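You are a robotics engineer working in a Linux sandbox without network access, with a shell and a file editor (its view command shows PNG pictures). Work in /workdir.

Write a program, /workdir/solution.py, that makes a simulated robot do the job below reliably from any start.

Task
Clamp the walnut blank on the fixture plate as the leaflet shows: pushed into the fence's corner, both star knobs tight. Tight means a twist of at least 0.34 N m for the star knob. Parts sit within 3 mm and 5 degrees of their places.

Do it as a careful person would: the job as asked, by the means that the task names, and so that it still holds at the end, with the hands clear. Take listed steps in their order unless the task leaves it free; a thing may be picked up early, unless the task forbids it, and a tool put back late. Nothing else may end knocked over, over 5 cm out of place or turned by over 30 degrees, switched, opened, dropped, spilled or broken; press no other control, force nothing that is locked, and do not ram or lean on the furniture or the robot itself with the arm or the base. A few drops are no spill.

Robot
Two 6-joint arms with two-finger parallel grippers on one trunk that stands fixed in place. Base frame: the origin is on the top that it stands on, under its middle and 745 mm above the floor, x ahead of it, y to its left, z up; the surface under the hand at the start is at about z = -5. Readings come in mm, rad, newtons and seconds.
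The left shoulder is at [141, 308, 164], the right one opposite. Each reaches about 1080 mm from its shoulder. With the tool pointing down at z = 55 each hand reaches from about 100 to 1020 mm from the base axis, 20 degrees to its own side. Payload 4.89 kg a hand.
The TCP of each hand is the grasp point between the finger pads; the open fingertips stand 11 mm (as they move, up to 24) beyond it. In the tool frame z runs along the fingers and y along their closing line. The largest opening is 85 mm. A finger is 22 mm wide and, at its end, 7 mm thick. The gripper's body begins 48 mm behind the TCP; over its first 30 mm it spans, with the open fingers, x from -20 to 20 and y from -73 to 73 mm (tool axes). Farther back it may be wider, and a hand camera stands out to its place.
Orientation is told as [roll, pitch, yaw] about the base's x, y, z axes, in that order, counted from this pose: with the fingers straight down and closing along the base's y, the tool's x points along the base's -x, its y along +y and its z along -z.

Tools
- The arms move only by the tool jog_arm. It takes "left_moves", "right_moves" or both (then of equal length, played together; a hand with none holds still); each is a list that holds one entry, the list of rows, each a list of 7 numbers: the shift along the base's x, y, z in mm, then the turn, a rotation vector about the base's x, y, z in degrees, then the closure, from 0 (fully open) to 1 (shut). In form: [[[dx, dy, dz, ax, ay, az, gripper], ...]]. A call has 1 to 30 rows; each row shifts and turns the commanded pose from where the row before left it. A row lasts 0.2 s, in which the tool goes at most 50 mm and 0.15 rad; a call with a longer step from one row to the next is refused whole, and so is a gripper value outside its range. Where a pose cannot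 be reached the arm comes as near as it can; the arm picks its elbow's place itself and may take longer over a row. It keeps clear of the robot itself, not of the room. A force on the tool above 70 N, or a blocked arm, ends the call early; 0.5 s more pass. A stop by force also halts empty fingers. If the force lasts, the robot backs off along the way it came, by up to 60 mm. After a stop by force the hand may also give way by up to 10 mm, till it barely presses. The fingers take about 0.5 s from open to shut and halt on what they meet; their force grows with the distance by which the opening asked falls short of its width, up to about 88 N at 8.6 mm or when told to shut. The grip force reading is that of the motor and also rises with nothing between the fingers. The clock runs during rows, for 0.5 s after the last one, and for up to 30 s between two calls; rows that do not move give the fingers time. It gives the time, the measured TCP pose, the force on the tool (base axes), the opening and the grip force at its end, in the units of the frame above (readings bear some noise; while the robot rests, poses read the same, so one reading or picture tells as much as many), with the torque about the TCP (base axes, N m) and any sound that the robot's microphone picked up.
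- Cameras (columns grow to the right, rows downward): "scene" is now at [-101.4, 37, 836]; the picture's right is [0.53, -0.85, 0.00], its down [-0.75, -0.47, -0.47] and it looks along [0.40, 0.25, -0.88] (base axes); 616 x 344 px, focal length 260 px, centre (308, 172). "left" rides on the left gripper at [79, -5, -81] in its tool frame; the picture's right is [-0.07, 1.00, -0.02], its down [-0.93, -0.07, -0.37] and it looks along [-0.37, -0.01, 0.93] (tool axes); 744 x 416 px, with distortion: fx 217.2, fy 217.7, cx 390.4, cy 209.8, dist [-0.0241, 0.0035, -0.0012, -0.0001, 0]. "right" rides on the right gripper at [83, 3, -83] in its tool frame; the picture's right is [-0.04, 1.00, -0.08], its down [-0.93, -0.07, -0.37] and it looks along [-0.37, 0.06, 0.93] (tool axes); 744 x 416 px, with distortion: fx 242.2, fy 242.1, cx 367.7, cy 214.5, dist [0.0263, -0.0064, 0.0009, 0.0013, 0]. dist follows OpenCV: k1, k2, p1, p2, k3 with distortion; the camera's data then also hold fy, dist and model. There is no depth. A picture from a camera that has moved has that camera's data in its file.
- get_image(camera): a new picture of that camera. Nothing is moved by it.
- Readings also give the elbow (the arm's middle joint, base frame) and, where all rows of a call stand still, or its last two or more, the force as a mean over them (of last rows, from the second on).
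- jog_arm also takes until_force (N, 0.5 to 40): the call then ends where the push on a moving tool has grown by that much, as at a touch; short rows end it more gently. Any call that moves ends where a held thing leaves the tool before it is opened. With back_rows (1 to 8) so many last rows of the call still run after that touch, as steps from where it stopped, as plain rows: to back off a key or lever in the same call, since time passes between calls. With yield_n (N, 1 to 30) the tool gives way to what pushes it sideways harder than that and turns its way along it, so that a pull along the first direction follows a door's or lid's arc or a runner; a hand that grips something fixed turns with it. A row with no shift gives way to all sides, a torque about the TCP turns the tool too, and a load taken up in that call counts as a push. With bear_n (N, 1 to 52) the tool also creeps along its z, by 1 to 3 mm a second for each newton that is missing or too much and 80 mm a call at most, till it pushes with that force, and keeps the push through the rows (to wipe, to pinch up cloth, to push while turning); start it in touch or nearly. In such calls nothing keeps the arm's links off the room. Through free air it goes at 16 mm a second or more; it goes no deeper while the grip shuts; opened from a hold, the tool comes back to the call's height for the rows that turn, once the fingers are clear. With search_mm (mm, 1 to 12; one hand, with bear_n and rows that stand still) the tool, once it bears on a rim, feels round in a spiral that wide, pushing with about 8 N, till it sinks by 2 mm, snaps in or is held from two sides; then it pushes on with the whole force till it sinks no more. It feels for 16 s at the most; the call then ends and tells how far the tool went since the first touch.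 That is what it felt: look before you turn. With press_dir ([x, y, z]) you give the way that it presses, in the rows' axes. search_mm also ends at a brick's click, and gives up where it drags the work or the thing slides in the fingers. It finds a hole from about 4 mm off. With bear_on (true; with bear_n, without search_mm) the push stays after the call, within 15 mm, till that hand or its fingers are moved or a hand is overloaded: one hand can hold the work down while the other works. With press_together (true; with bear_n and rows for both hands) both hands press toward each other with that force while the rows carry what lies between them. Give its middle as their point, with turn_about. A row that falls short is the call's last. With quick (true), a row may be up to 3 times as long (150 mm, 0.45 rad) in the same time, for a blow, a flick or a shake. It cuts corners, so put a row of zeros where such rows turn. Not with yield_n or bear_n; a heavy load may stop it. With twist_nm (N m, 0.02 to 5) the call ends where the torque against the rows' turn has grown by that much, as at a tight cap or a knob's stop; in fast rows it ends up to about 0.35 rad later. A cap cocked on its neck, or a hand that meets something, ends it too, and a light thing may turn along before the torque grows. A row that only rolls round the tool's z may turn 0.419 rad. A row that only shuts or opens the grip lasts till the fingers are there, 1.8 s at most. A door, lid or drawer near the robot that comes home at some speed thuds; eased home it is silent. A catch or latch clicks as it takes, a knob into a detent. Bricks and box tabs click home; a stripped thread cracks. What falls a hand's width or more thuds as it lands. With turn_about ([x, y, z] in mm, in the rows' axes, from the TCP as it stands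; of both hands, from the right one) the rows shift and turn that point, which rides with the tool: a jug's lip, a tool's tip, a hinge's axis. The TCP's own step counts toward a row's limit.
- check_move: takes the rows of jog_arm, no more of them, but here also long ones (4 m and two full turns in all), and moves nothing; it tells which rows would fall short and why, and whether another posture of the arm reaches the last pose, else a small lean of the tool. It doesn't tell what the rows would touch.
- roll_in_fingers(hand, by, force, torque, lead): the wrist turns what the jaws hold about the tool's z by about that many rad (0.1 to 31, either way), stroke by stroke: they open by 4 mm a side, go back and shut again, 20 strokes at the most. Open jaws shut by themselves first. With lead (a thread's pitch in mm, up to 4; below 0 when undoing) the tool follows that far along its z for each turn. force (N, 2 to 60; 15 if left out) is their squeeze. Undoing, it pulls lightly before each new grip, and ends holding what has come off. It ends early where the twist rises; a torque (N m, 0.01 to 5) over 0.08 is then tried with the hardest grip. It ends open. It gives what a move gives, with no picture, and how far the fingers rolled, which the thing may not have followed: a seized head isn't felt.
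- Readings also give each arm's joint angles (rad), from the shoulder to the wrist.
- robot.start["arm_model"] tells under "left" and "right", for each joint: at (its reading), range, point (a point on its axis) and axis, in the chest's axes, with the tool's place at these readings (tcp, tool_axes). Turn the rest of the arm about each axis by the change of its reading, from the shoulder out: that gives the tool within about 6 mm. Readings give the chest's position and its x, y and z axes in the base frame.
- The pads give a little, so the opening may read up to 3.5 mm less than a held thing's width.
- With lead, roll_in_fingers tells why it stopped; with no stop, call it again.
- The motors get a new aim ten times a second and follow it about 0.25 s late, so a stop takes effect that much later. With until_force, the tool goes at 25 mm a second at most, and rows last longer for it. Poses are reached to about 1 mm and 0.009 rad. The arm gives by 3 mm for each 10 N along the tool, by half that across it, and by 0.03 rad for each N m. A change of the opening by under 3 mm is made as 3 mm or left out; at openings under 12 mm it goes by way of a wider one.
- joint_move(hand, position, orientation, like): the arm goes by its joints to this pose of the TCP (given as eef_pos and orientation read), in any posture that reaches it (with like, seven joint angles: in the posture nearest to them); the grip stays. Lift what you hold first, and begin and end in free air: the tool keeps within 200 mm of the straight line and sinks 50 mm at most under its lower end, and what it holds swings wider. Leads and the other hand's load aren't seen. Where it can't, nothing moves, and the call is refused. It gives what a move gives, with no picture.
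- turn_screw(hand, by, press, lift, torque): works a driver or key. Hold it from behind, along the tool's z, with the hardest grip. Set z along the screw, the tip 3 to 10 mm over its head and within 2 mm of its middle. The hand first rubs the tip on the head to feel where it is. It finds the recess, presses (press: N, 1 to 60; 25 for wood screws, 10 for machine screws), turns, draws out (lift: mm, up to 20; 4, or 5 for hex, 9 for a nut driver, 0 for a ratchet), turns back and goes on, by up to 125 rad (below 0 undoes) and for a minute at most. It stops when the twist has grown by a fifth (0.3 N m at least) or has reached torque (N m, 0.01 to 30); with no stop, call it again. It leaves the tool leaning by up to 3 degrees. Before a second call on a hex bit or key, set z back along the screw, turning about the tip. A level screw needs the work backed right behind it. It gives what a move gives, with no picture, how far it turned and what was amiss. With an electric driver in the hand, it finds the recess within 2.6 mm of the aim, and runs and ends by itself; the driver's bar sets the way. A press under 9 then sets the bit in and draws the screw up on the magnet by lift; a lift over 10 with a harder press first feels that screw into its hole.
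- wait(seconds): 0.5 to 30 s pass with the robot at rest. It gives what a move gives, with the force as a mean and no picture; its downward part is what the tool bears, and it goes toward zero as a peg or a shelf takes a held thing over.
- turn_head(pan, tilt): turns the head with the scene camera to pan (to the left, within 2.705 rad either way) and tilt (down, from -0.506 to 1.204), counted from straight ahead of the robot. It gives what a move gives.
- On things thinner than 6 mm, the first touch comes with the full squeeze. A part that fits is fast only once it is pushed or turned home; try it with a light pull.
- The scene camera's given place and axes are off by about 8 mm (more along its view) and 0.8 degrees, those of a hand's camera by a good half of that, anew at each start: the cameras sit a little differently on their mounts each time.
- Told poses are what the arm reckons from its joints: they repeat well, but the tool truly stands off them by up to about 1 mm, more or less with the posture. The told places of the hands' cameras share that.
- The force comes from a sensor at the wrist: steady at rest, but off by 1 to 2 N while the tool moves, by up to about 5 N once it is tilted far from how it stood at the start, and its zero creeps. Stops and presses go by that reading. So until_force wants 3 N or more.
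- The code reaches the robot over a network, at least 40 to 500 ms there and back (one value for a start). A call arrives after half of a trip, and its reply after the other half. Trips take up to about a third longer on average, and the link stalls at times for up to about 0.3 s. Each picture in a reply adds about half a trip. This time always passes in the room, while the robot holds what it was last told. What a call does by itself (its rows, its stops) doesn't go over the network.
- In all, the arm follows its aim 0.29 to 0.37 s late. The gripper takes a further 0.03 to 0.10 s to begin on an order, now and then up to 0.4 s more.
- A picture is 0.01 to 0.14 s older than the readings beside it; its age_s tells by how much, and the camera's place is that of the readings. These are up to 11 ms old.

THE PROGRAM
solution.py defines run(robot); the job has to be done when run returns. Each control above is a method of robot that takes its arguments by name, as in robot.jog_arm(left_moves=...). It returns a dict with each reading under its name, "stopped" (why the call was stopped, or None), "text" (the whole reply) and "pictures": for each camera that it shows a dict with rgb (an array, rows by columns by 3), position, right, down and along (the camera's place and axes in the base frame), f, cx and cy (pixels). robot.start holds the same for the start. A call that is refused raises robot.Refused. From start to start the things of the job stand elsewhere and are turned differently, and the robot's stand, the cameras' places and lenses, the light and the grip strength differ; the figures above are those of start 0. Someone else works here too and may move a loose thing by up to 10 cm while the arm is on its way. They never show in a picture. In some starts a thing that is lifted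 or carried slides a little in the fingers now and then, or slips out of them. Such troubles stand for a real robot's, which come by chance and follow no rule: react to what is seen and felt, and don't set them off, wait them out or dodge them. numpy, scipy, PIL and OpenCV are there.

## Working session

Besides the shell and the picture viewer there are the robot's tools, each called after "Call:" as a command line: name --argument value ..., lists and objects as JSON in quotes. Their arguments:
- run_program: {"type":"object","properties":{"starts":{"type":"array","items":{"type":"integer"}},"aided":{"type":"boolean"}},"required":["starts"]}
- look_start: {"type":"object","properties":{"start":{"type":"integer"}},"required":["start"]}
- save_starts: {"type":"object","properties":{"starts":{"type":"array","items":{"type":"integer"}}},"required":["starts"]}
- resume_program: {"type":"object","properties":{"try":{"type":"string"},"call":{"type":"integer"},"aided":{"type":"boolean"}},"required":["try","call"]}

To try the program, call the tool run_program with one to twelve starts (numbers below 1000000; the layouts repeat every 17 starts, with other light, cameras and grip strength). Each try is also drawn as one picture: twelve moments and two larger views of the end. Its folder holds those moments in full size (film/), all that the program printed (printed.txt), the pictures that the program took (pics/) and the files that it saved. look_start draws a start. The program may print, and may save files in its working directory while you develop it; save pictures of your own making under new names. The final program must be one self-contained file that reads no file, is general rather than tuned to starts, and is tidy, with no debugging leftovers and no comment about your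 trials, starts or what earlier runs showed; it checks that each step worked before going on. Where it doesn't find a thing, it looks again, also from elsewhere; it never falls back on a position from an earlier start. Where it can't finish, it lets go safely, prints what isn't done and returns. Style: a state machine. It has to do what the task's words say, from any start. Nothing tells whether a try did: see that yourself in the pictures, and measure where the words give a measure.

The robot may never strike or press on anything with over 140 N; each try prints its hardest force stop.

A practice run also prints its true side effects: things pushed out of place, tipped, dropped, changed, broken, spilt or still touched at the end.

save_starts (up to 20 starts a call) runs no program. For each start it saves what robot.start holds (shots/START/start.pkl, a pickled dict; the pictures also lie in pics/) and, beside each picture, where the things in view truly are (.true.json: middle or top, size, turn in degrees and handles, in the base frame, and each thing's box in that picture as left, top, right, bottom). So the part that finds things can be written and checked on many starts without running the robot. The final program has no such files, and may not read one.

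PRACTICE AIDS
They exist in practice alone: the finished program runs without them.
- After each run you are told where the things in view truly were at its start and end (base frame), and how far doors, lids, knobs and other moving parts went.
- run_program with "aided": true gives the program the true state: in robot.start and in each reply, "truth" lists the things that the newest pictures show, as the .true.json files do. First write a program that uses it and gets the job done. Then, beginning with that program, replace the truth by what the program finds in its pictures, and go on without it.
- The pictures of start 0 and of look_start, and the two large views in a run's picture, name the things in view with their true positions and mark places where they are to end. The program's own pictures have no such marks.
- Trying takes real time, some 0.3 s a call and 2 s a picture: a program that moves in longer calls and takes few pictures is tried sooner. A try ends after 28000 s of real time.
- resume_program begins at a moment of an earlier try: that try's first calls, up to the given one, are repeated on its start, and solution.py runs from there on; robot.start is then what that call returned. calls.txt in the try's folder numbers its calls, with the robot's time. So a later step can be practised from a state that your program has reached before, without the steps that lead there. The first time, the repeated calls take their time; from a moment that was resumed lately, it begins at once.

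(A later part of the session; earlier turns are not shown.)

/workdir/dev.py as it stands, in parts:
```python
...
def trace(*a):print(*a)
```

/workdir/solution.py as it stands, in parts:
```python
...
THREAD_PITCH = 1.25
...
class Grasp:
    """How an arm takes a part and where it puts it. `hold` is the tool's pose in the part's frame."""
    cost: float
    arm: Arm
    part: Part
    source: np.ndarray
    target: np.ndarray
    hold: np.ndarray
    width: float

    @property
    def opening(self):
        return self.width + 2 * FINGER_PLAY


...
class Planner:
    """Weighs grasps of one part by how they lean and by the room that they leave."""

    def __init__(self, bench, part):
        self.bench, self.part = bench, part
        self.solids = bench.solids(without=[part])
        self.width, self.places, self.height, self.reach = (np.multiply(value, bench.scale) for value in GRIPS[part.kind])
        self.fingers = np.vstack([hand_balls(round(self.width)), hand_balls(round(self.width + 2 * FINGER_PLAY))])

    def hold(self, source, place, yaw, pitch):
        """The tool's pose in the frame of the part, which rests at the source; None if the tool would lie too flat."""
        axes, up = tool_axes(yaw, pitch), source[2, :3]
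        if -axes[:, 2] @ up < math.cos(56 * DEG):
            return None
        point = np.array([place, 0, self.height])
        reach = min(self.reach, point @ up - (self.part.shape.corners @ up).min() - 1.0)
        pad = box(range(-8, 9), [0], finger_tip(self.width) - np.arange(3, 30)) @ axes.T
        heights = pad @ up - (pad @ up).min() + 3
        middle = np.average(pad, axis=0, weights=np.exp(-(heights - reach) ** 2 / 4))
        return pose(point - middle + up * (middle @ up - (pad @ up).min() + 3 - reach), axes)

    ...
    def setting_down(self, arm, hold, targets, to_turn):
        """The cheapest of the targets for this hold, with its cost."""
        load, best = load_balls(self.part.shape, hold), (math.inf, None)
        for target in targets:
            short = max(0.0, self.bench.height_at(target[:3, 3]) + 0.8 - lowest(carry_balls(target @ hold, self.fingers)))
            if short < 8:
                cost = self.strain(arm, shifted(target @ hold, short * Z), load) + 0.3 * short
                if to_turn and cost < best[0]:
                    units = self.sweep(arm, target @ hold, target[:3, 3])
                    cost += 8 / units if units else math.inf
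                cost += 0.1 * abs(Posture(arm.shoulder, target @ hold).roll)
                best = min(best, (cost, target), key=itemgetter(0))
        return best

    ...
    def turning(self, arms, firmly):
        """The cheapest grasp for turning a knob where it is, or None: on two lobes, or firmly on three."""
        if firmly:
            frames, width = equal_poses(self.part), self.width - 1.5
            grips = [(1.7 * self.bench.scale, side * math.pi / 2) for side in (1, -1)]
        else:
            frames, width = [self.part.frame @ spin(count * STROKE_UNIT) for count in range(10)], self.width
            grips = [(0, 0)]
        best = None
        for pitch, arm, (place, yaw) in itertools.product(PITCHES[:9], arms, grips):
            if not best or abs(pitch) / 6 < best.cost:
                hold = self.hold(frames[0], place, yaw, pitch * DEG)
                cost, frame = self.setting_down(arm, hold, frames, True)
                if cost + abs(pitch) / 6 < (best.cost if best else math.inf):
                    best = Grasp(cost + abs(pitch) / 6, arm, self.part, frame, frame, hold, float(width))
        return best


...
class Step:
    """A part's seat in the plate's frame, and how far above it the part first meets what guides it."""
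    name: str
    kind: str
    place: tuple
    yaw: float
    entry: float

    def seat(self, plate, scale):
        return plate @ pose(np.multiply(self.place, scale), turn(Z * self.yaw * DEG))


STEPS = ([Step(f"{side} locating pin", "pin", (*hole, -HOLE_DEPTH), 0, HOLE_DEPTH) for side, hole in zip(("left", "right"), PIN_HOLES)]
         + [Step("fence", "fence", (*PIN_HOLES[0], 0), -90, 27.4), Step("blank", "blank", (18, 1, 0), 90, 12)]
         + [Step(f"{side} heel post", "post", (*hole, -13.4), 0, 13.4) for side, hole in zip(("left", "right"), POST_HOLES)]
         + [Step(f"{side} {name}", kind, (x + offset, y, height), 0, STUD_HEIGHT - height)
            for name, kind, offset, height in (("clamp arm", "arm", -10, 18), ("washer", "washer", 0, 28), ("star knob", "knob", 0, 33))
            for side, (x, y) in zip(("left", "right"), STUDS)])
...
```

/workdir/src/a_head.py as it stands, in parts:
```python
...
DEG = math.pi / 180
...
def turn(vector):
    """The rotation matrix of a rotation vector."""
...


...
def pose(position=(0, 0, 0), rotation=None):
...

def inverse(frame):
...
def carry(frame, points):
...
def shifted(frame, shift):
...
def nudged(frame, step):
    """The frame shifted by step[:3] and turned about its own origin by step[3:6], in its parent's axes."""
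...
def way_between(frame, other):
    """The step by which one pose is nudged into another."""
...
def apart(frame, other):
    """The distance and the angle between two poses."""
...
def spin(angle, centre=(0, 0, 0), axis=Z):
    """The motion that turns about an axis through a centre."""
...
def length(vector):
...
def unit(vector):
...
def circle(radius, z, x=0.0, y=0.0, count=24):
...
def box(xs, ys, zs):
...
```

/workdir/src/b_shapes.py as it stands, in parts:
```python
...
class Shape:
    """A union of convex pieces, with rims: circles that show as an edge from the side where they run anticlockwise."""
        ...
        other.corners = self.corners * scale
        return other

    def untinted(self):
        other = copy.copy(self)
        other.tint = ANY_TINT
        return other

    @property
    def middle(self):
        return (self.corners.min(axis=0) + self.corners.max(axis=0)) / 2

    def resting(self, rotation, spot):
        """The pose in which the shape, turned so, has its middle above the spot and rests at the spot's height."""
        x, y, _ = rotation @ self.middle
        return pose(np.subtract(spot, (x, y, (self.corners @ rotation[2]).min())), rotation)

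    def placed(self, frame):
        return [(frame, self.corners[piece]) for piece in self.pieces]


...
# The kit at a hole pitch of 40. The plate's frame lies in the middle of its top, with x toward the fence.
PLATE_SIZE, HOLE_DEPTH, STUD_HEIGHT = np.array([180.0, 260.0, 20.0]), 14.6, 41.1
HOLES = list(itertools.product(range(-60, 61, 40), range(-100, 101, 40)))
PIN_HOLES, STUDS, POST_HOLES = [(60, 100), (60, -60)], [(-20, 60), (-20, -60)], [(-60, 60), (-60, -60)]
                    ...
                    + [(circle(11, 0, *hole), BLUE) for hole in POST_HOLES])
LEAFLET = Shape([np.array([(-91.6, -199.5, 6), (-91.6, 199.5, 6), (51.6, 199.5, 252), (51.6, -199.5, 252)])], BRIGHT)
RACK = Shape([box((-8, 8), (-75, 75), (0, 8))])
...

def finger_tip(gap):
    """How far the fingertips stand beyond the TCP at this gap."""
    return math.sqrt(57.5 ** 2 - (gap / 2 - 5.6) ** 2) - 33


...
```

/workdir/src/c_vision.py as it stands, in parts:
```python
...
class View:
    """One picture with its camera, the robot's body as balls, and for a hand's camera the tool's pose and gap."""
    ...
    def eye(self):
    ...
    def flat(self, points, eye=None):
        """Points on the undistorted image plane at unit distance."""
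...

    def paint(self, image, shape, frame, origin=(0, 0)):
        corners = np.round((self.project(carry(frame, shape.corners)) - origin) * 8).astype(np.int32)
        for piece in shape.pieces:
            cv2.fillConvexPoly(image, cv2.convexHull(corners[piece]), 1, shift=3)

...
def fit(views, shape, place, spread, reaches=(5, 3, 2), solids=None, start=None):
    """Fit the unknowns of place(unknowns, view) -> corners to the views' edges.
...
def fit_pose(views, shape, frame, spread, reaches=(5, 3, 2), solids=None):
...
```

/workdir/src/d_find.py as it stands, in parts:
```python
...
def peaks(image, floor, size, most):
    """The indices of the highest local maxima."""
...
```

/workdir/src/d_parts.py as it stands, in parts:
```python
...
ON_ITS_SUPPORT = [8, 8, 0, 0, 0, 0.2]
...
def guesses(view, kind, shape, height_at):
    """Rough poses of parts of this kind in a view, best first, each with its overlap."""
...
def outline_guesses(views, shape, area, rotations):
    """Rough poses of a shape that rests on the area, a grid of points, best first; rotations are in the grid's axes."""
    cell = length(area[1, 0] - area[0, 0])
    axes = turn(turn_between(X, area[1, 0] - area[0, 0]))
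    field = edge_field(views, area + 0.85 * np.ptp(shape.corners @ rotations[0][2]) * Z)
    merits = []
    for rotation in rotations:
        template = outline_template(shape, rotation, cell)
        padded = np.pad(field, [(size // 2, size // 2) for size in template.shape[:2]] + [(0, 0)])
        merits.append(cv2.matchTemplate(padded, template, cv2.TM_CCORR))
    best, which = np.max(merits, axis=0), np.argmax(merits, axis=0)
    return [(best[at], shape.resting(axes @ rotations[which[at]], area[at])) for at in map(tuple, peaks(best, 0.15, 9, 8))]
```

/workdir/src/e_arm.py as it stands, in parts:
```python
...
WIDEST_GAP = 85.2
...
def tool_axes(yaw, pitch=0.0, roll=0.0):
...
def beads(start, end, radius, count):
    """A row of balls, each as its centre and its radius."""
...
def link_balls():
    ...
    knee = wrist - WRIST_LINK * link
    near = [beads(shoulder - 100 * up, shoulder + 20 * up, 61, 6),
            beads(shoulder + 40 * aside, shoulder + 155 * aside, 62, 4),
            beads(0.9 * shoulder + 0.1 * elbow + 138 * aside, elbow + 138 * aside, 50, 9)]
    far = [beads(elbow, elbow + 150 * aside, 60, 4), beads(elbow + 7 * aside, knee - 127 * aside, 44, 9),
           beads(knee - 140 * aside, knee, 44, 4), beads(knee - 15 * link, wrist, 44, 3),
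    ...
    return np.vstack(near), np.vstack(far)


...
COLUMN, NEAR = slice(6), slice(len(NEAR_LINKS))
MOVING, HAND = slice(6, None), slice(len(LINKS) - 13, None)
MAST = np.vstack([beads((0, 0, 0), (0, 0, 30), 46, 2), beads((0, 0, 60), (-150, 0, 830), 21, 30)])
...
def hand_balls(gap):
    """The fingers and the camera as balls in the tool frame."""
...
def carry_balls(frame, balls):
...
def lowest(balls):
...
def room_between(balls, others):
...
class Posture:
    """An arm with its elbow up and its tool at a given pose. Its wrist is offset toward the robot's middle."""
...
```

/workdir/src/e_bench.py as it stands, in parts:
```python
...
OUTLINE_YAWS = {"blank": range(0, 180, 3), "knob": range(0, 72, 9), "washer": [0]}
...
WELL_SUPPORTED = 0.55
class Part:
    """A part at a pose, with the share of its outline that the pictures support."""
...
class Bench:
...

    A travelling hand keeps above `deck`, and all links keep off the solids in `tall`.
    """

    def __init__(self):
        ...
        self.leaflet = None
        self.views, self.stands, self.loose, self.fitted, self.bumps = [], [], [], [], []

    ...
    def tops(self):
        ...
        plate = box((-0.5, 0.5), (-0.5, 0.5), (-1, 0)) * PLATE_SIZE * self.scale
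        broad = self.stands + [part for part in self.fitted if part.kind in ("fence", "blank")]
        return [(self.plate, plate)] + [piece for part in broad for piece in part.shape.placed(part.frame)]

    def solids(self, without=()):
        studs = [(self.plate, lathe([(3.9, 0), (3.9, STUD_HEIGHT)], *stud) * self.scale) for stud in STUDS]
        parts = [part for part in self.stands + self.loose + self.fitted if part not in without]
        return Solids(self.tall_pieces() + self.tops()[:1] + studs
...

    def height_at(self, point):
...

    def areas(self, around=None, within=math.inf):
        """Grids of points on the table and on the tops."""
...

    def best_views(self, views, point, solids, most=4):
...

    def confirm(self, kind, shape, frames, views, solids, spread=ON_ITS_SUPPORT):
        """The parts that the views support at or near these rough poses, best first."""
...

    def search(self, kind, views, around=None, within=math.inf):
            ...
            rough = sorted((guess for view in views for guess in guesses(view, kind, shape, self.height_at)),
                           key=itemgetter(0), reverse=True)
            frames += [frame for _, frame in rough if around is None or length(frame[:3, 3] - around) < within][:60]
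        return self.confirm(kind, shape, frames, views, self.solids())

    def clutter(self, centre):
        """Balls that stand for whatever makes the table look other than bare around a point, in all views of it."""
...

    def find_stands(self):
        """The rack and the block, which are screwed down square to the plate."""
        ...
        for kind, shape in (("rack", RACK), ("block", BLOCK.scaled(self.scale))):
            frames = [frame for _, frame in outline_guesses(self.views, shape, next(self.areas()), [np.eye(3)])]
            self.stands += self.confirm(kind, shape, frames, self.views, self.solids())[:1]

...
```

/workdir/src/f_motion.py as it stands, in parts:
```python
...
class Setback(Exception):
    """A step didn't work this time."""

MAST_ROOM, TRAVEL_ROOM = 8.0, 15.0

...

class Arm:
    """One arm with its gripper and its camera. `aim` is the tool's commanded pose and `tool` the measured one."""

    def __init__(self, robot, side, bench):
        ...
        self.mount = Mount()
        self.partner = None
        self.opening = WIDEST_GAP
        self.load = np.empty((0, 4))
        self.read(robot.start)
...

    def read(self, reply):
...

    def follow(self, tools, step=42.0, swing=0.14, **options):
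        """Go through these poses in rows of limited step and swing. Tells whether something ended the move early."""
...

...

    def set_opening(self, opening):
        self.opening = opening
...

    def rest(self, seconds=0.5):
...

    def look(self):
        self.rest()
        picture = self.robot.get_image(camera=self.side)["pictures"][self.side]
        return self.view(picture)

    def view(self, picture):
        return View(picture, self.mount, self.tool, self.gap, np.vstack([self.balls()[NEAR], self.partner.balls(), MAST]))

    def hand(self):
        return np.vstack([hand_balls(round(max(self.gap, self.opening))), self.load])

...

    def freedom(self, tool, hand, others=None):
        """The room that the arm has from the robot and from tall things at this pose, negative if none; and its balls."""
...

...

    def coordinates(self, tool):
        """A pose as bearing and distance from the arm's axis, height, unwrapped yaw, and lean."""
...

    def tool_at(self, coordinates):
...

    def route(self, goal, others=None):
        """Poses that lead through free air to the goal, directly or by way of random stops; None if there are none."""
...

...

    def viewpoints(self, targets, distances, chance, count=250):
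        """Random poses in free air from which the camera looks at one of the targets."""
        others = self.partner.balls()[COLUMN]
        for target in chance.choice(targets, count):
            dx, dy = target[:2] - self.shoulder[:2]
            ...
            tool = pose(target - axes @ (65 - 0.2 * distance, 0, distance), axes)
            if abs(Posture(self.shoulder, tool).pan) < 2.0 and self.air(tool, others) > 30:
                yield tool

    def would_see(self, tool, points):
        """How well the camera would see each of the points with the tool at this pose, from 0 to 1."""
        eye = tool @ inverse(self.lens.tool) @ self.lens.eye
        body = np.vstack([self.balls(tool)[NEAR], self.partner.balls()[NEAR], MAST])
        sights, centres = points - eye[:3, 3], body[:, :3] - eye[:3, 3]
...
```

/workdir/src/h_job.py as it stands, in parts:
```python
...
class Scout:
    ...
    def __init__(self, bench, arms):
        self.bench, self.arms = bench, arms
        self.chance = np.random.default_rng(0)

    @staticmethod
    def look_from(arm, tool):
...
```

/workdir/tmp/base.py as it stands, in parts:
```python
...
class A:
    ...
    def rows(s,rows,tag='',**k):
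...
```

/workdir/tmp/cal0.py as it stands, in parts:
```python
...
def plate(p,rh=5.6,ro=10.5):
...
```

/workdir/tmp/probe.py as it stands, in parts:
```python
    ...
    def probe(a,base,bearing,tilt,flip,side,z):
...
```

```bash
cd /workdir && cp -r src tmp/src_ctx3 && python3 - <<'E'
p='src/e_arm.py';s=open(p).read()
s=s.replace("""    near = [beads(shoulder - 100 * up, shoulder + 20 * up, 61, 6),
            beads(shoulder + 40 * aside, shoulder + 155 * aside, 62, 4),
""","""    near = [beads(shoulder - 160 * up, shoulder - 125 * up, 56, 2), beads(shoulder - 70 * up, shoulder, 78, 1),
            beads(shoulder - 40 * up, shoulder + 20 * up, 61, 3),
            beads(shoulder + 40 * aside, shoulder + 155 * aside, 62, 4),
""").replace("far = [beads(elbow, elbow + 150 * aside, 60, 4)","far = [beads(elbow, elbow + 150 * aside, 68, 4)")
open(p,'w').write(s)

p='src/f_motion.py';s=open(p).read()
a=s.index('MAST_ROOM, TRAVEL_ROOM');b=s.index('class Arm:')
s=s[:a]+'''MAST_ROOM, TRAVEL_ROOM, WORKING_ROOM = 10.0, 15.0, 6.0


def padded(balls):
    """The balls with the margin that the robot keeps between its own links, which is less at the fingers."""
    return np.column_stack([balls[:, :3], balls[:, 3] + np.where(balls[:, 3] < 10, 26, 33)])


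'''+s[b:]
a=s.index('    def follow(');b=s.index('    def set_opening(')
s=s[:a]+'''    def rows(self, tools):
        """The argument of a call that leads from the aim through these poses."""
        closure = float(np.clip(1 - self.opening / WIDEST_GAP, 0, 1))
        ways = map(way_between, [self.aim, *tools], tools)
        return {f"{self.side}_moves": [[[*way[:3].tolist(), *(way[3:] / DEG).tolist(), closure] for way in ways]]}

    def is_allowed(self, tools):
        """Whether the robot would reach all these poses in turn."""
        thinned = tools[::-math.ceil(len(tools) / 30)][::-1]
        return "every row is in reach" in self.robot.check_move(**self.rows(thinned))["text"]

    def follow(self, tools, step=42.0, swing=0.14, **options):
        """Go through these poses in rows of limited step and swing. Tells why the move ended early, if it did."""
        poses = []
        for start, end in zip([self.aim, *tools], tools):
            count = max(1, math.ceil(max(np.divide(apart(start, end), (step, swing)))))
            poses += [nudged(start, way) for way in np.linspace(0, way_between(start, end), count + 1)[1:]]
        for first in range(0, len(poses), 30):
            batch = poses[first:first + 30]
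            reply = self.robot.jog_arm(**self.rows(batch), **options)
            self.read(reply)
            distance, angle = apart(batch[-1], self.tool)
            if reply["stopped"] or "bear_n" in options or distance > 6 or angle > 4 * DEG:
                self.aim = self.tool
                return reply["stopped"] or "it fell short of its aim"
            self.aim = batch[-1]
        return None

    def move(self, tools, **options):
        """Go through these poses, where nothing should be in the way."""
        reason = self.follow(tools, **options)
        if reason:
            raise Setback(f"the {self.side} arm was held up: {reason}")
        self.aim = nudged(self.aim, way_between(self.aim, self.tool) / 2)

    def descend(self, tools):
        self.move(tools, step=4, swing=0.05, until_force=6)

    def feel(self, shift, force=6, step=2.0):
        """Shift the tool until something is touched. Tells whether it was."""
        return bool(self.follow([shifted(self.aim, shift)], step=step, until_force=force))

    def screw(self, axis, angle, **options):
        """Turn about an upright axis, following a thread. Tells why the move ended early, if it did."""
        angles = np.linspace(0, angle, math.ceil(abs(angle) / 0.13) + 1)[1:]
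        return self.follow([along_thread(self.aim, axis, part) for part in angles], **options)

'''+s[b:]
a=s.index('    def look(');b=s.index('    def hand(')
s=s[:a]+'''    def look(self):
        self.rest()
        picture = self.robot.get_image(camera=self.side)["pictures"][self.side]
        return View(picture, self.mount, self.tool, self.gap, np.vstack([self.balls()[NEAR], self.partner.balls(), MAST]))

'''+s[b:]
a=s.index('    def freedom(');b=s.index('    def coordinates(')
s=s[:a]+'''    def as_obstacle(self):
        """The arm's balls, with the further margin that the robot keeps between its two arms."""
        balls = self.balls()
        balls[MOVING, 3] += 14
        return balls

    def freedom(self, tool, hand, others=None):
        """The arm's room from the robot and from tall things at this pose, negative if it has none; and its balls."""
        posture = Posture(self.shoulder, tool)
        if not posture.in_reach:
            return -100.0, None
        balls = posture.balls(hand)
        others = balls[COLUMN] * (1, -1, 1, 1) if others is None else others
        spare = min(room_between(padded(balls[HAND]), balls[NEAR]), room_between(padded(balls), others),
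                    room_between(balls, MAST) - MAST_ROOM)
        if spare < 0:
            return spare, balls
        return min(spare + TRAVEL_ROOM, self.bench.tall.room(balls[MOVING]).min()), balls

    def air(self, tool, others=None):
        """The room around the arm at a pose above the things on the bench; negative if it may not travel there."""
        room, balls = self.freedom(tool, self.hand(), others)
        return room if balls is not None and lowest(balls[HAND]) > self.bench.deck else -100.0

    def shaft(self, tool, hand=None):
        """The poses from the deck down to this one, straight or else slanting as the tool does; and their room."""
        hand = self.hand() if hand is None else hand
        height = max(0.0, self.bench.deck + 6 - lowest(Posture(self.shoulder, tool).balls(hand)[HAND]))
        low, shafts = shifted(tool, Z * min(height, 16)), []
        for slant in (0, 1, 2):
            gate = shifted(tool, Z * height - tool[:3, 2] * (1, 1, 0) * slant * max(height - 16, 0))
            room = min(self.freedom(above, hand)[0] for above in np.linspace(gate, low, 4))
            shafts.append(([gate, low, tool], room - slant))
            if room > TRAVEL_ROOM + 4:
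                break
        return max(shafts, key=itemgetter(1))

'''+s[b:]
a=s.index('    def route(');b=s.index('    def viewpoints(')
s=s[:a]+'''    def route(self, goal, margin, others=None):
        """Poses that lead through free air to the goal, directly or by way of random stops; None if there are none."""
        ends = np.array([self.coordinates(self.aim), self.coordinates(goal)])
        at_ends = np.array([self.air(self.aim, others), self.air(goal, others)])
        stride = np.array([40 / ends[:, 1].max(), 40, 40, 0.13, 0.13, 0.13])
        if at_ends[1] < -4:
            return None

        def is_free(place):
            near_ends = at_ends - 4 + 2 * np.linalg.norm((place - ends) / stride, axis=1)
            return self.air(self.tool_at(place), others) >= max(min(margin, *near_ends), -20)

        @lru_cache(maxsize=None)
        def leg(first, second):
            places = np.linspace(first, second, 2 + int(length(np.subtract(second, first) / stride)))[1:]
            return [self.tool_at(place) for place in places] if all(map(is_free, places)) else None

        for tries in (0, 30, 150):
            stops = (ends[0] + self.chance.uniform(size=(tries, 6)).round(1) * (ends[1] - ends[0])
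                     + self.chance.normal(size=(tries, 6)) * (0.15, 100, 0, 0, 0.1, 0.1))
            stops[:, 2] += self.chance.uniform(0, 260, tries) * self.chance.uniform(size=tries)
            stops = np.array([*ends, *filter(is_free, stops)])
            costs = cdist(stops / stride, stops / stride) + 1
            for _ in range(1 + 2 * tries):
                onward, chain = dijkstra(costs.T, indices=1, return_predecessors=True)[1], [0]
                while onward[chain[-1]] >= 0:
                    chain.append(onward[chain[-1]])
                legs = {pair: leg(*map(tuple, stops[list(pair)])) for pair in zip(chain, chain[1:])}
                if not legs:
                    break
                if all(legs.values()):
                    return sum(legs.values(), [])
                for pair in legs:
                    costs[pair] *= legs[pair] is not None
        return None

    def make_way(self, swept):
        """Go to the nearest resting pose that keeps clear of these balls."""
        self.rise()
        here, others = self.coordinates(self.aim), self.partner.as_obstacle()

        def drawback(place):
            room = room_between(self.balls(self.tool_at(place))[MOVING], swept)
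            return np.abs(place - here) @ (8, 0.02, 0.02, 2, 0, 0) - min(room, 110)

        places = [np.array([bearing * DEG, distance, height, bearing * DEG, 0, 0]) for bearing in range(-120, 121, 20)
                  for distance, height in ((270, 300), (420, 420))]
        for place in sorted((place for place in places if self.air(self.tool_at(place), others) > 35), key=drawback):
            path = self.route(self.tool_at(place), TRAVEL_ROOM + 10, others)
            if path and self.is_allowed(path):
                return self.move(path)

    def travel(self, tools):
        """Go through free air to the first of these poses. The other arm makes way for all of them."""
        for margin in TRAVEL_ROOM + np.array([3, 18, 35]):
            path = self.route(tools[0], margin)
            if path:
                swept = np.vstack([self.balls(tool)[MOVING] for tool in path + tools])
                if room_between(padded(swept), self.partner.as_obstacle()[MOVING]) < margin:
                    self.partner.make_way(swept)
                    path = self.route(tools[0], margin, self.partner.as_obstacle())
            if path and self.is_allowed(path + tools[1:]):
                return self.move(path, step=28 if len(self.load) else 42)
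            trace("NOTE travel", self.side, margin, bool(path))
        self.bench.bumps.append((self.side, tools[:3][-1]))
        raise Setback(f"the {self.side} arm has no free way")

    def rise(self):
        gate, low, _ = self.shaft(self.aim)[0]
        if gate[2, 3] > self.aim[2, 3] + 3:
            self.move([low, gate], step=12)

'''+s[b:]
s=s.replace("        self.partner = None\n","        self.chance = np.random.default_rng(0)\n        self.partner = None\n")
open(p,'w').write(s)
E
grep -n "check_move" -A3 runs/020_start0/calls.txt | head -5 | cut -c1-300; ./py - <<'E'
import pickle
P=pickle.load(open('runs/020_start0/probe.pkl','rb'))
print(P[0]['text'][:200],'...',P[0]['text'][-300:]);print([p['text'] for p in P if 'every' in p['text']][0])
E
```

```text
5:5 8.5 s check_move
6:6 8.6 s check_move
7:7 8.8 s check_move
8:8 8.9 s check_move
9:9 9.1 s check_move
left hand would fall short: row 19, 20, 21, 22, 23, 24, 25, 26, 27, 28, 29, 30 (row 19: the arm would meet the robot's body; short by 3.0 mm and 0.0 rad; no clear posture reaches the last pose from he ... left hand would fall short: row 19, 20, 21, 22, 23, 24, 25, 26, 27, 28, 29, 30 (row 19: the arm would meet the robot's body; short by 3.0 mm and 0.0 rad; no clear posture reaches the last pose from here; it does with the tool turned by [0.175, 0.157, -0.105] rad about the base axes)
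every row is in reach
```

```bash
cd /workdir && python3 - <<'E'
def sub(p,*pairs):
    s=open(p).read()
    for a,b in pairs:
        assert s.count(a)==1,(p,a,s.count(a))
        s=s.replace(a,b)
    open(p,'w').write(s)
open('tmp/ed.py','w').write('''def sub(p,*pairs):
    p='/workdir/src/'+p+'.py';s=open(p).read()
    for a,b in pairs:
        assert s.count(a)==1,(p,a,s.count(a))
        s=s.replace(a,b)
    open(p,'w').write(s)
def cut(p,a,b,new):
    p='/workdir/src/'+p+'.py';s=open(p).read();i=s.index(a);j=s.index(b,i+1) if b else len(s)
    open(p,'w').write(s[:i]+new+s[j:])
''')
exec(open('tmp/ed.py').read())
sub('b_shapes',("PLATE_SIZE, HOLE_DEPTH, STUD_HEIGHT = np.array([180.0, 260.0, 20.0]), 14.6, 41.1","PLATE_SIZE, HOLE_DEPTH, STUD_HEIGHT, THREAD_PITCH = np.array([180.0, 260.0, 20.0]), 14.6, 41.1, 1.25"),
("LEAFLET = Shape(","PLATE_RINGS = Shape([circle(12.5, 0, *hole) for hole in PIN_HOLES + POST_HOLES])\nLEAFLET = Shape("),
("def finger_tip(gap):",'''def along_thread(frame, axis, angle):
    """The pose after a turn on an upright thread through a point."""
    return shifted(spin(angle, axis) @ frame, Z * THREAD_PITCH * angle / (2 * math.pi))


def finger_tip(gap):'''))
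sub('c_vision',("    def paint(self, image",'''    def without(self, shape, frame):
        """This view with the pixels of a shape left out."""
        covered, other = np.zeros((self.height, self.width), np.uint8), copy.copy(self)
        self.paint(covered, shape, frame)
        other.open_area = self.open_area & (covered == 0)
        return other

    def paint(self, image'''))
sub('f_motion',("def viewpoints(self, targets, distances, chance, count=250):","def viewpoints(self, targets, distances, count=250):"),
("        others = self.partner.balls()[COLUMN]\n        for target in chance.choice(targets, count):","        chance = self.chance\n        for target in chance.choice(targets, count):"),
("self.air(tool, others) > 30:","self.air(tool) > 25:"),
("    def would_see(self","    def eye_at(self, tool):\n        return tool @ inverse(self.lens.tool) @ self.lens.eye\n\n    def would_see(self"),
("        eye = tool @ inverse(self.lens.tool) @ self.lens.eye\n        body","        eye = self.eye_at(tool)\n        body"))
E
cat > src/g_plan.py <<'E'
# ---------------------------------------------------------------- choosing a grasp

ROUND = ("pin", "post", "washer")
STROKE_UNIT, LONGEST_STROKE = 36 * DEG, 7

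# Per kind: the width between the pads, the places along x and the height of the grip, and the fingers' reach below it.
GRIPS = {"pin": (11.6, [0], 36, 12),
         "fence": (28, (65, 45, 85, 110, 140), 6, 5),
         "blank": (56, (0, -20, 20, -38, 38, -65, 65), 16, 3),
         "post": (21.5, [0], 25, 9),
         "arm": (23.8, (-5, -20, 10, -33), 5, 5),
         "washer": (24, [0], 2.5, 2.5),
         "knob": (52, [0], 19, 11)}
PITCHES = (0, -8, 8, -16, 16, -25, 25, -35, 35, -45, 45, -55, 55)
PLAYS = (5.0, 2.5)
NO_LOAD = np.empty((0, 4))


@dataclass
class Grasp:
    """How an arm takes a part and where it puts it. `hold` is the tool's pose in the part's frame."""
    cost: float
    arm: Arm
    part: Part
    source: np.ndarray
    target: np.ndarray
    hold: np.ndarray
    width: float
    opening: float


def equal_poses(part):
    """The poses that fill the same room as the part does, and in which its y axis is roughly level."""
    period = {"blank": 180, "knob": 72}.get(part.kind, 15 if part.kind in ROUND else 360)
    frames = [part.frame @ spin(angle * DEG) for angle in range(0, 360, period)]
    if part.kind == "pin" and not part.upright:
        frames += [frame @ spin(math.pi, part.shape.middle, Y) for frame in frames]
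    return [frame for frame in frames if abs(frame[2, 1]) < 0.6]


def load_balls(shape, hold):
    corners = shape.corners[::1 + len(shape.corners) // 40]
    return np.pad(carry(inverse(hold), corners), ((0, 0), (0, 1)))


class Planner:
    """Weighs grasps of one part by how they lean and by the room that they leave."""

    def __init__(self, bench, part, play=PLAYS[0]):
        self.bench, self.part = bench, part
        self.solids = bench.solids(without=[part])
        self.width, self.places, self.height, self.reach = (np.multiply(size, bench.scale) for size in GRIPS[part.kind])
        self.opening = self.width + 2 * play
        self.fingers = np.vstack([hand_balls(round(self.width)), hand_balls(round(self.opening))])

    def hold(self, source, place, yaw, pitch):
        """The tool's pose in the frame of the part, which rests at the source; None if the tool would lie too flat."""
        axes, up = tool_axes(yaw, pitch), source[2, :3]
        if -axes[:, 2] @ up < math.cos(56 * DEG):
            return None
        point = np.array([place, 0, self.height])
        reach = min(self.reach, point @ up - (self.part.shape.corners @ up).min() - 1.0)
        up = unit(up - axes[:, 1] * (up @ axes[:, 1]))
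        pad = box(range(-8, 9), [0], finger_tip(self.width) - np.arange(3, 30)) @ axes.T
        heights = pad @ up - (pad @ up).min() + 3
        middle = np.average(pad, axis=0, weights=np.exp(-(heights - reach) ** 2 / 4))
        return pose(point - middle + up * (middle @ up - (pad @ up).min() + 3 - reach), axes)

    def strain(self, arm, tool, load=NO_LOAD):
        """The cost of going down to this pose; infinite if there is no room."""
        room, balls = arm.freedom(tool, self.fingers)
        if room < WORKING_ROOM:
            return math.inf
        hand, table = balls[HAND], self.bench.table
        gaps = self.solids.room(hand)
        if gaps.min() < 0.3 or lowest(hand) < table + 0.3 or lowest(hand[hand[:, 3] > 10]) < table + 14:
            return math.inf
        room = min(room, arm.shaft(tool, np.vstack([self.fingers, load]))[1])
        if room < WORKING_ROOM:
            return math.inf
        failed = sum(math.exp(-np.dot(apart(tool, bump), (0.03, 2.5))) + 0.15
                     for side, bump in self.bench.bumps if side == arm.side)
        posture = Posture(arm.shoulder, tool)
        return (3 * np.exp(-gaps / 3).sum() + 12 * math.exp(-room / 12) + 6 * failed + 0.1 * abs(posture.roll)
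                + max(0.0, abs(posture.pan) - 1.6) + max(0.0, length(tool[:3, 3] - arm.shoulder) - 650) / 200)

    def sweep(self, arm, tool, axis):
        """The poses, a stroke unit apart, through which the tool can go clockwise round an upright axis."""
        tools = [tool]
        while len(tools) <= 2 * LONGEST_STROKE:
            onward = spin(-STROKE_UNIT / 2, axis) @ tools[-1]
            room, balls = arm.freedom(onward, self.fingers)
            wound = Posture(arm.shoulder, onward).roll - Posture(arm.shoulder, tools[-1]).roll
            if room < TRAVEL_ROOM + 3 or abs(wound) > 1 or self.solids.room(balls[HAND]).min() < 3:
                break
            tools.append(onward)
        return tools[2::2]

    def setting_down(self, arm, hold, targets, to_turn):
        """The cheapest of the targets for this hold, with its cost."""
        load, best = load_balls(self.part.shape, hold), (math.inf, None)
        for target in targets:
            short = self.bench.shortfall(carry_balls(target @ hold, self.fingers), target[:3, 3])
            if short < 8:
                cost = self.strain(arm, shifted(target @ hold, short * Z), load) + 0.3 * short
                if to_turn and cost < best[0]:
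                    units = len(self.sweep(arm, target @ hold, target[:3, 3]))
                    cost += 8 / units if units else math.inf
                best = min(best, (cost, target), key=itemgetter(0))
        return best

    def picking_up(self, arm, place, yaw, pitch, clutter):
        """The cheapest of the part's equal poses for this grip, with its cost and the hold."""
        best = (math.inf, None, None)
        for source in equal_poses(self.part):
            hold = self.hold(source, place, yaw, pitch)
            if hold is not None:
                cost = self.strain(arm, source @ hold, load_balls(self.part.shape, hold)) + 8 * abs(source[2, 1])
                fingers = carry_balls(source @ hold, hand_balls(round(self.opening)))
                fingers = fingers[fingers[:, 2] - fingers[:, 3] < self.bench.table + 36]
                crowded = (cdist(clutter[:, :2], fingers[:, :2]) < fingers[:, 3] + 2).any(axis=1).sum()
                best = min(best, (cost + math.sqrt(crowded), source, hold), key=itemgetter(0))
        return best

    def grasp(self, arms, targets, to_turn=False):
        """The cheapest way to bring the part to one of the targets, or None. The first arm is preferred."""
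        clutter, least, best = self.bench.clutter(self.part.middle), math.inf, None
        yaws = [0] if self.part.kind in ROUND else [0, math.pi]
        for pitch, place, arm, yaw in itertools.product(PITCHES, self.places, arms, yaws):
            cost = (pitch / 22) ** 2 + abs(pitch) / 20 + abs(place - self.places[0]) / 20 + 0.7 * arms.index(arm)
            if cost < least:
                picking, source, hold = self.picking_up(arm, place, yaw, pitch * DEG, clutter)
                if cost + picking < least:
                    placing, target = self.setting_down(arm, hold, targets, to_turn)
                    if cost + picking + placing < least:
                        least = cost + picking + placing
                        best = Grasp(least, arm, self.part, source, target, hold, self.width, self.opening)
        return best

    def turning(self, arms, firmly):
        """The cheapest grasp for turning a knob where it is, or None: on two lobes, or firmly on three."""
        if firmly:
            frames, width = equal_poses(self.part), self.width - 0.5
            grips = [(1.7 * self.bench.scale, side * math.pi / 2) for side in (1, -1)]
        else:
            frames, width = [self.part.frame @ spin(count * STROKE_UNIT) for count in range(10)], self.width
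            grips = [(0, 0)]
        least, best = math.inf, None
        for pitch, arm, (place, yaw) in itertools.product(PITCHES[:9], arms, grips):
            cost = abs(pitch) / 6 + 0.7 * arms.index(arm)
            if cost < least:
                hold = self.hold(frames[0], place, yaw, pitch * DEG)
                strain, frame = self.setting_down(arm, hold, frames, True)
                if cost + strain < least:
                    least = cost + strain
                    best = Grasp(least, arm, self.part, frame, frame, hold, width, self.opening)
        return best

    def dragging(self, arms):
        """How shut fingers on top of the part can draw it toward where it has more room, or None."""
        part, self.fingers = self.part, hand_balls(0)
        corners = carry(part.frame, part.shape.corners)
        top = part.middle if part.kind in ROUND else carry(part.frame, (self.places[0], 0, 0))
        top[2] = corners[:, 2] = corners[:, 2].max()

        def crowding(shift):
            gaps = self.solids.room(np.pad(corners + shift, ((0, 0), (0, 1))))
            return (np.exp(-gaps / 15).sum()
                    + sum(math.exp(3 - length((top + shift - arm.shoulder)[:2]) / 40) for arm in arms))

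        shift, options = min(circle(9 if part.kind == "pin" else 18, 0), key=crowding), []
        for arm, pitch, yaw, lead in itertools.product(arms, (0, -20, 20, -40, 40), range(0, 360, 15), (0, 4, 7)):
            axes = tool_axes(yaw * DEG, pitch * DEG)
            tip = axes @ (8 * np.sign(-axes[2, 0].round(3)), 0, finger_tip(0) - 3) - 3 * Z
            tool = pose(top + lead * unit(shift) - tip, axes)
            cost = self.strain(arm, tool) + self.strain(arm, shifted(tool, shift)) + abs(pitch) / 8 + lead / 3
            options.append(Grasp(cost, arm, part, part.frame, shifted(part.frame, shift),
                                 inverse(part.frame) @ tool, 0, 0))
        return min((option for option in options if option.cost < math.inf), key=attrgetter("cost"), default=None)


# ---------------------------------------------------------------- the leaflet's steps

@dataclass(eq=False)
class Step:
    """A part's seat in the plate's frame, and how far above it the part first meets what guides it."""
    name: str
    kind: str
    place: tuple
    yaw: float
    entry: float

    def seat(self, bench):
        return bench.plate @ pose(np.multiply(self.place, bench.scale), turn(Z * self.yaw * DEG))

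    def targets(self, bench):
        """The poses at which the part may be set down: a knob on its stud's end, the blank short of the corner."""
        seat = self.seat(bench)
        if self.kind == "knob":
            seat = shifted(seat, Z * ((STUD_HEIGHT - self.place[2]) * bench.scale - 0.8))
            return [seat @ spin(angle * DEG) for angle in range(0, 360, 18)]
        if self.kind == "blank":
            seat = shifted(seat, bench.plate[:3, :3] @ (-2.8, -4, 0))
        return equal_poses(Part(self.kind, bench.shapes[self.kind], seat))


def both_sides(name, kind, holes, offset, height, entry):
    return [Step(f"{side} {name}", kind, (x + offset, y, height), 0, entry)
            for side, (x, y) in zip(("left", "right"), holes)]


BLANK_STEP = Step("blank", "blank", (18, 1, 0), 90, 12)
STEPS = [*both_sides("locating pin", "pin", PIN_HOLES, 0, -HOLE_DEPTH, HOLE_DEPTH),
         Step("fence", "fence", (*PIN_HOLES[0], 0), -90, 27.4),
         BLANK_STEP,
         *both_sides("heel post", "post", POST_HOLES, 0, -13.4, 13.4),
         *both_sides("clamp arm", "arm", STUDS, -10, 18, STUD_HEIGHT - 18),
         *both_sides("washer", "washer", STUDS, 0, 28, STUD_HEIGHT - 28),
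         *both_sides("star knob", "knob", STUDS, 0, 33, 2)]


E
cat > tmp/e1.py <<'E'
exec(open('/workdir/tmp/ed.py').read())
sub('g_plan',("NO_LOAD = np.empty((0, 4))\n",""))
sub('f_motion',("        self.load = np.empty((0, 4))","        self.load = NO_LOAD"),("10.0, 15.0, 6.0\n","10.0, 15.0, 6.0\nNO_LOAD = np.empty((0, 4))\n"))
sub('e_bench',("        self.views, self.stands, self.loose, self.fitted, self.bumps = [], [], [], [], []","        self.views, self.stands, self.loose, self.bumps = [], [], [], []\n        self.fitted = {}"),
("    A travelling hand keeps above `deck`, and all links keep off the solids in `tall`.\n","    A travelling hand keeps above `deck`, and all links keep off the solids in `tall`.\n    `fitted` holds the part of each step that is done, and `bumps` the poses that an arm lately failed to reach.\n"),
("[part for part in self.fitted if part.kind","[part for part in self.fitted.values() if part.kind"),
("self.stands + self.loose + self.fitted if","(*self.stands, *self.loose, *self.fitted.values()) if"),
("    def areas(self",'''    def shortfall(self, balls, spot):
        """How far these balls have to be raised to stay above the table or the plate at a spot."""
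        return max(0.0, min(self.height_at(spot), self.plate[2, 3]) + 0.8 - lowest(balls))

    def areas(self'''))
cut('e_bench','    def confirm(','    def clutter(','''    def confirm(self, kind, shape, frames, views, least=WELL_SUPPORTED, may_lean=False):
        """The parts that the views support at or near these rough poses and that fill free room, best first."""
        tried, parts, solids = [], [], self.solids()
        for frame in frames:
            part = Part(kind, shape, frame)
            if any(length(part.middle - old.middle) < 6 and apart(frame, old.frame)[1] < 0.2 for old in tried):
                continue
            tried.append(part)
            showing = self.best_views(views, part.middle, solids)
            if showing:
                parts.append(Part(kind, shape, *fit_pose(showing, shape, frame, ON_ITS_SUPPORT, (4, 3, 2), solids)))
        parts.sort(key=attrgetter("merit"), reverse=True)
        if may_lean:
            parts += [Part(kind, shape, *fit_leaning(views, shape, part.frame, solids)) for part in parts[:3]]
        found, width = [], max(0.9 * np.sort(np.ptp(shape.corners, axis=0))[1], 18)
        for part in sorted(parts, key=attrgetter("merit"), reverse=True):
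            if (part.merit > least and solids.room(part.core).min() > 0
                    and all(length(part.middle - other.middle) > width for other in found)):
                found.append(part)
        return found

    def search(self, kind, views, around=None, within=math.inf, **options):
        """The parts of a kind that the views show, other than those already known, best first."""
        shape, frames = self.shapes[kind], []
        if kind in OUTLINE_YAWS:
            rotations = [turn(Z * yaw * DEG) for yaw in OUTLINE_YAWS[kind]]
            for area in self.areas(around, within + shape.radius):
                frames += outline_guesses(views, shape, area, rotations)
        if any(shape.tint):
            rough = [guess for view in views for guess in guesses(view, kind, shape, self.height_at)]
            frames += [frame for _, frame in sorted(rough, key=itemgetter(0), reverse=True)[:60]]
        if around is not None:
            frames = [frame for frame in frames if length(carry(frame, shape.middle) - around) < within]
        return self.confirm(kind, shape, frames, views, **options)

''')
sub('e_bench',("""            frames = [frame for _, frame in outline_guesses(self.views, shape, next(self.areas()), [np.eye(3)])]
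            self.stands += self.confirm(kind, shape, frames, self.views, self.solids())[:1]""","""            frames = outline_guesses(self.views, shape, next(self.areas()), [np.eye(3)])
            self.stands += self.confirm(kind, shape, frames, self.views)[:1]"""),
("    @property\n    def upright(",'''    @property
    def core(self):
        """Points well inside the part, as balls."""
        pieces = [piece for _, piece in self.shape.placed(self.frame)]
        points = np.vstack([np.linspace(piece.mean(axis=0), piece, 5)[k] for piece in pieces for k in (1, 2)])
        return np.pad(carry(self.frame, points), ((0, 0), (0, 1)))

    @property
    def upright('''),
("    def find_stands(",'''    def spare_poses(self, part, shoulders):
        """Poses for the part, standing or lying, on a free spot of the table near it."""
        spots, solids = next(self.areas(part.middle, 400))[::15, ::15].reshape(-1, 3), self.solids(without=[part])
        spots = spots[(spots[:, 0] > 180) & (cdist(spots[:, :2], np.array(shoulders)[:, :2]).min(axis=1) > 250)]
        rest = np.eye(3) if part.frame[2, 2] > 0.6 else turn(Y * math.pi / 2)
        for spot in sorted(spots, key=lambda spot: length(spot - part.middle)):
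            if (solids.room(np.array([[*spot, part.shape.radius]])).min() > 20
                    and not np.any(cdist(self.clutter(spot), spot[None]) < part.shape.radius + 20)):
                return [part.shape.resting(turn(Z * yaw * DEG) @ rest, spot) for yaw in range(0, 360, 30)]
        return []

    def find_stands('''))
sub('b_shapes',("    def resting(self",'''    @property
    def radius(self):
        return float(np.linalg.norm(self.corners - self.middle, axis=1).max())

    def resting(self'''))
sub('d_parts',("    return [(best[at], shape.resting(axes @ rotations[which[at]], area[at])) for at in map(tuple, peaks(best, 0.15, 9, 8))]\n",'''    return [shape.resting(axes @ rotations[which[at]], area[at]) for at in map(tuple, peaks(best, 0.15, 9, 8))]


def fit_leaning(views, shape, frame, solids):
    """The best pose near this one of a part that may lean on something, found by random hops, and its support."""
    chance, centre = np.random.default_rng(0), pose(shape.middle)
    corners, best = carry(inverse(centre), shape.corners), (frame @ centre, 0.0)
    tilt = min(0.4, 18 / shape.radius)
    spread = np.array([5, 5, 7, tilt, tilt, tilt])
    for hop in range(30):
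        start = nudged(best[0], chance.normal(size=6) * spread * (hop % 3) / 2)
        step, support = fit(views, shape, lambda trial, _: carry(nudged(start, trial), corners),
                            spread, (12, 8, 5, 3, 2, 2), solids)
        best = max(best, (nudged(start, step), support), key=itemgetter(1))
    return best[0] @ inverse(centre), best[1]


'''),("reverse=True)\n\n\n\ndef edge_field","reverse=True)\n\n\ndef edge_field"))
E
python3 tmp/e1.py
```

```text
(no output)
```

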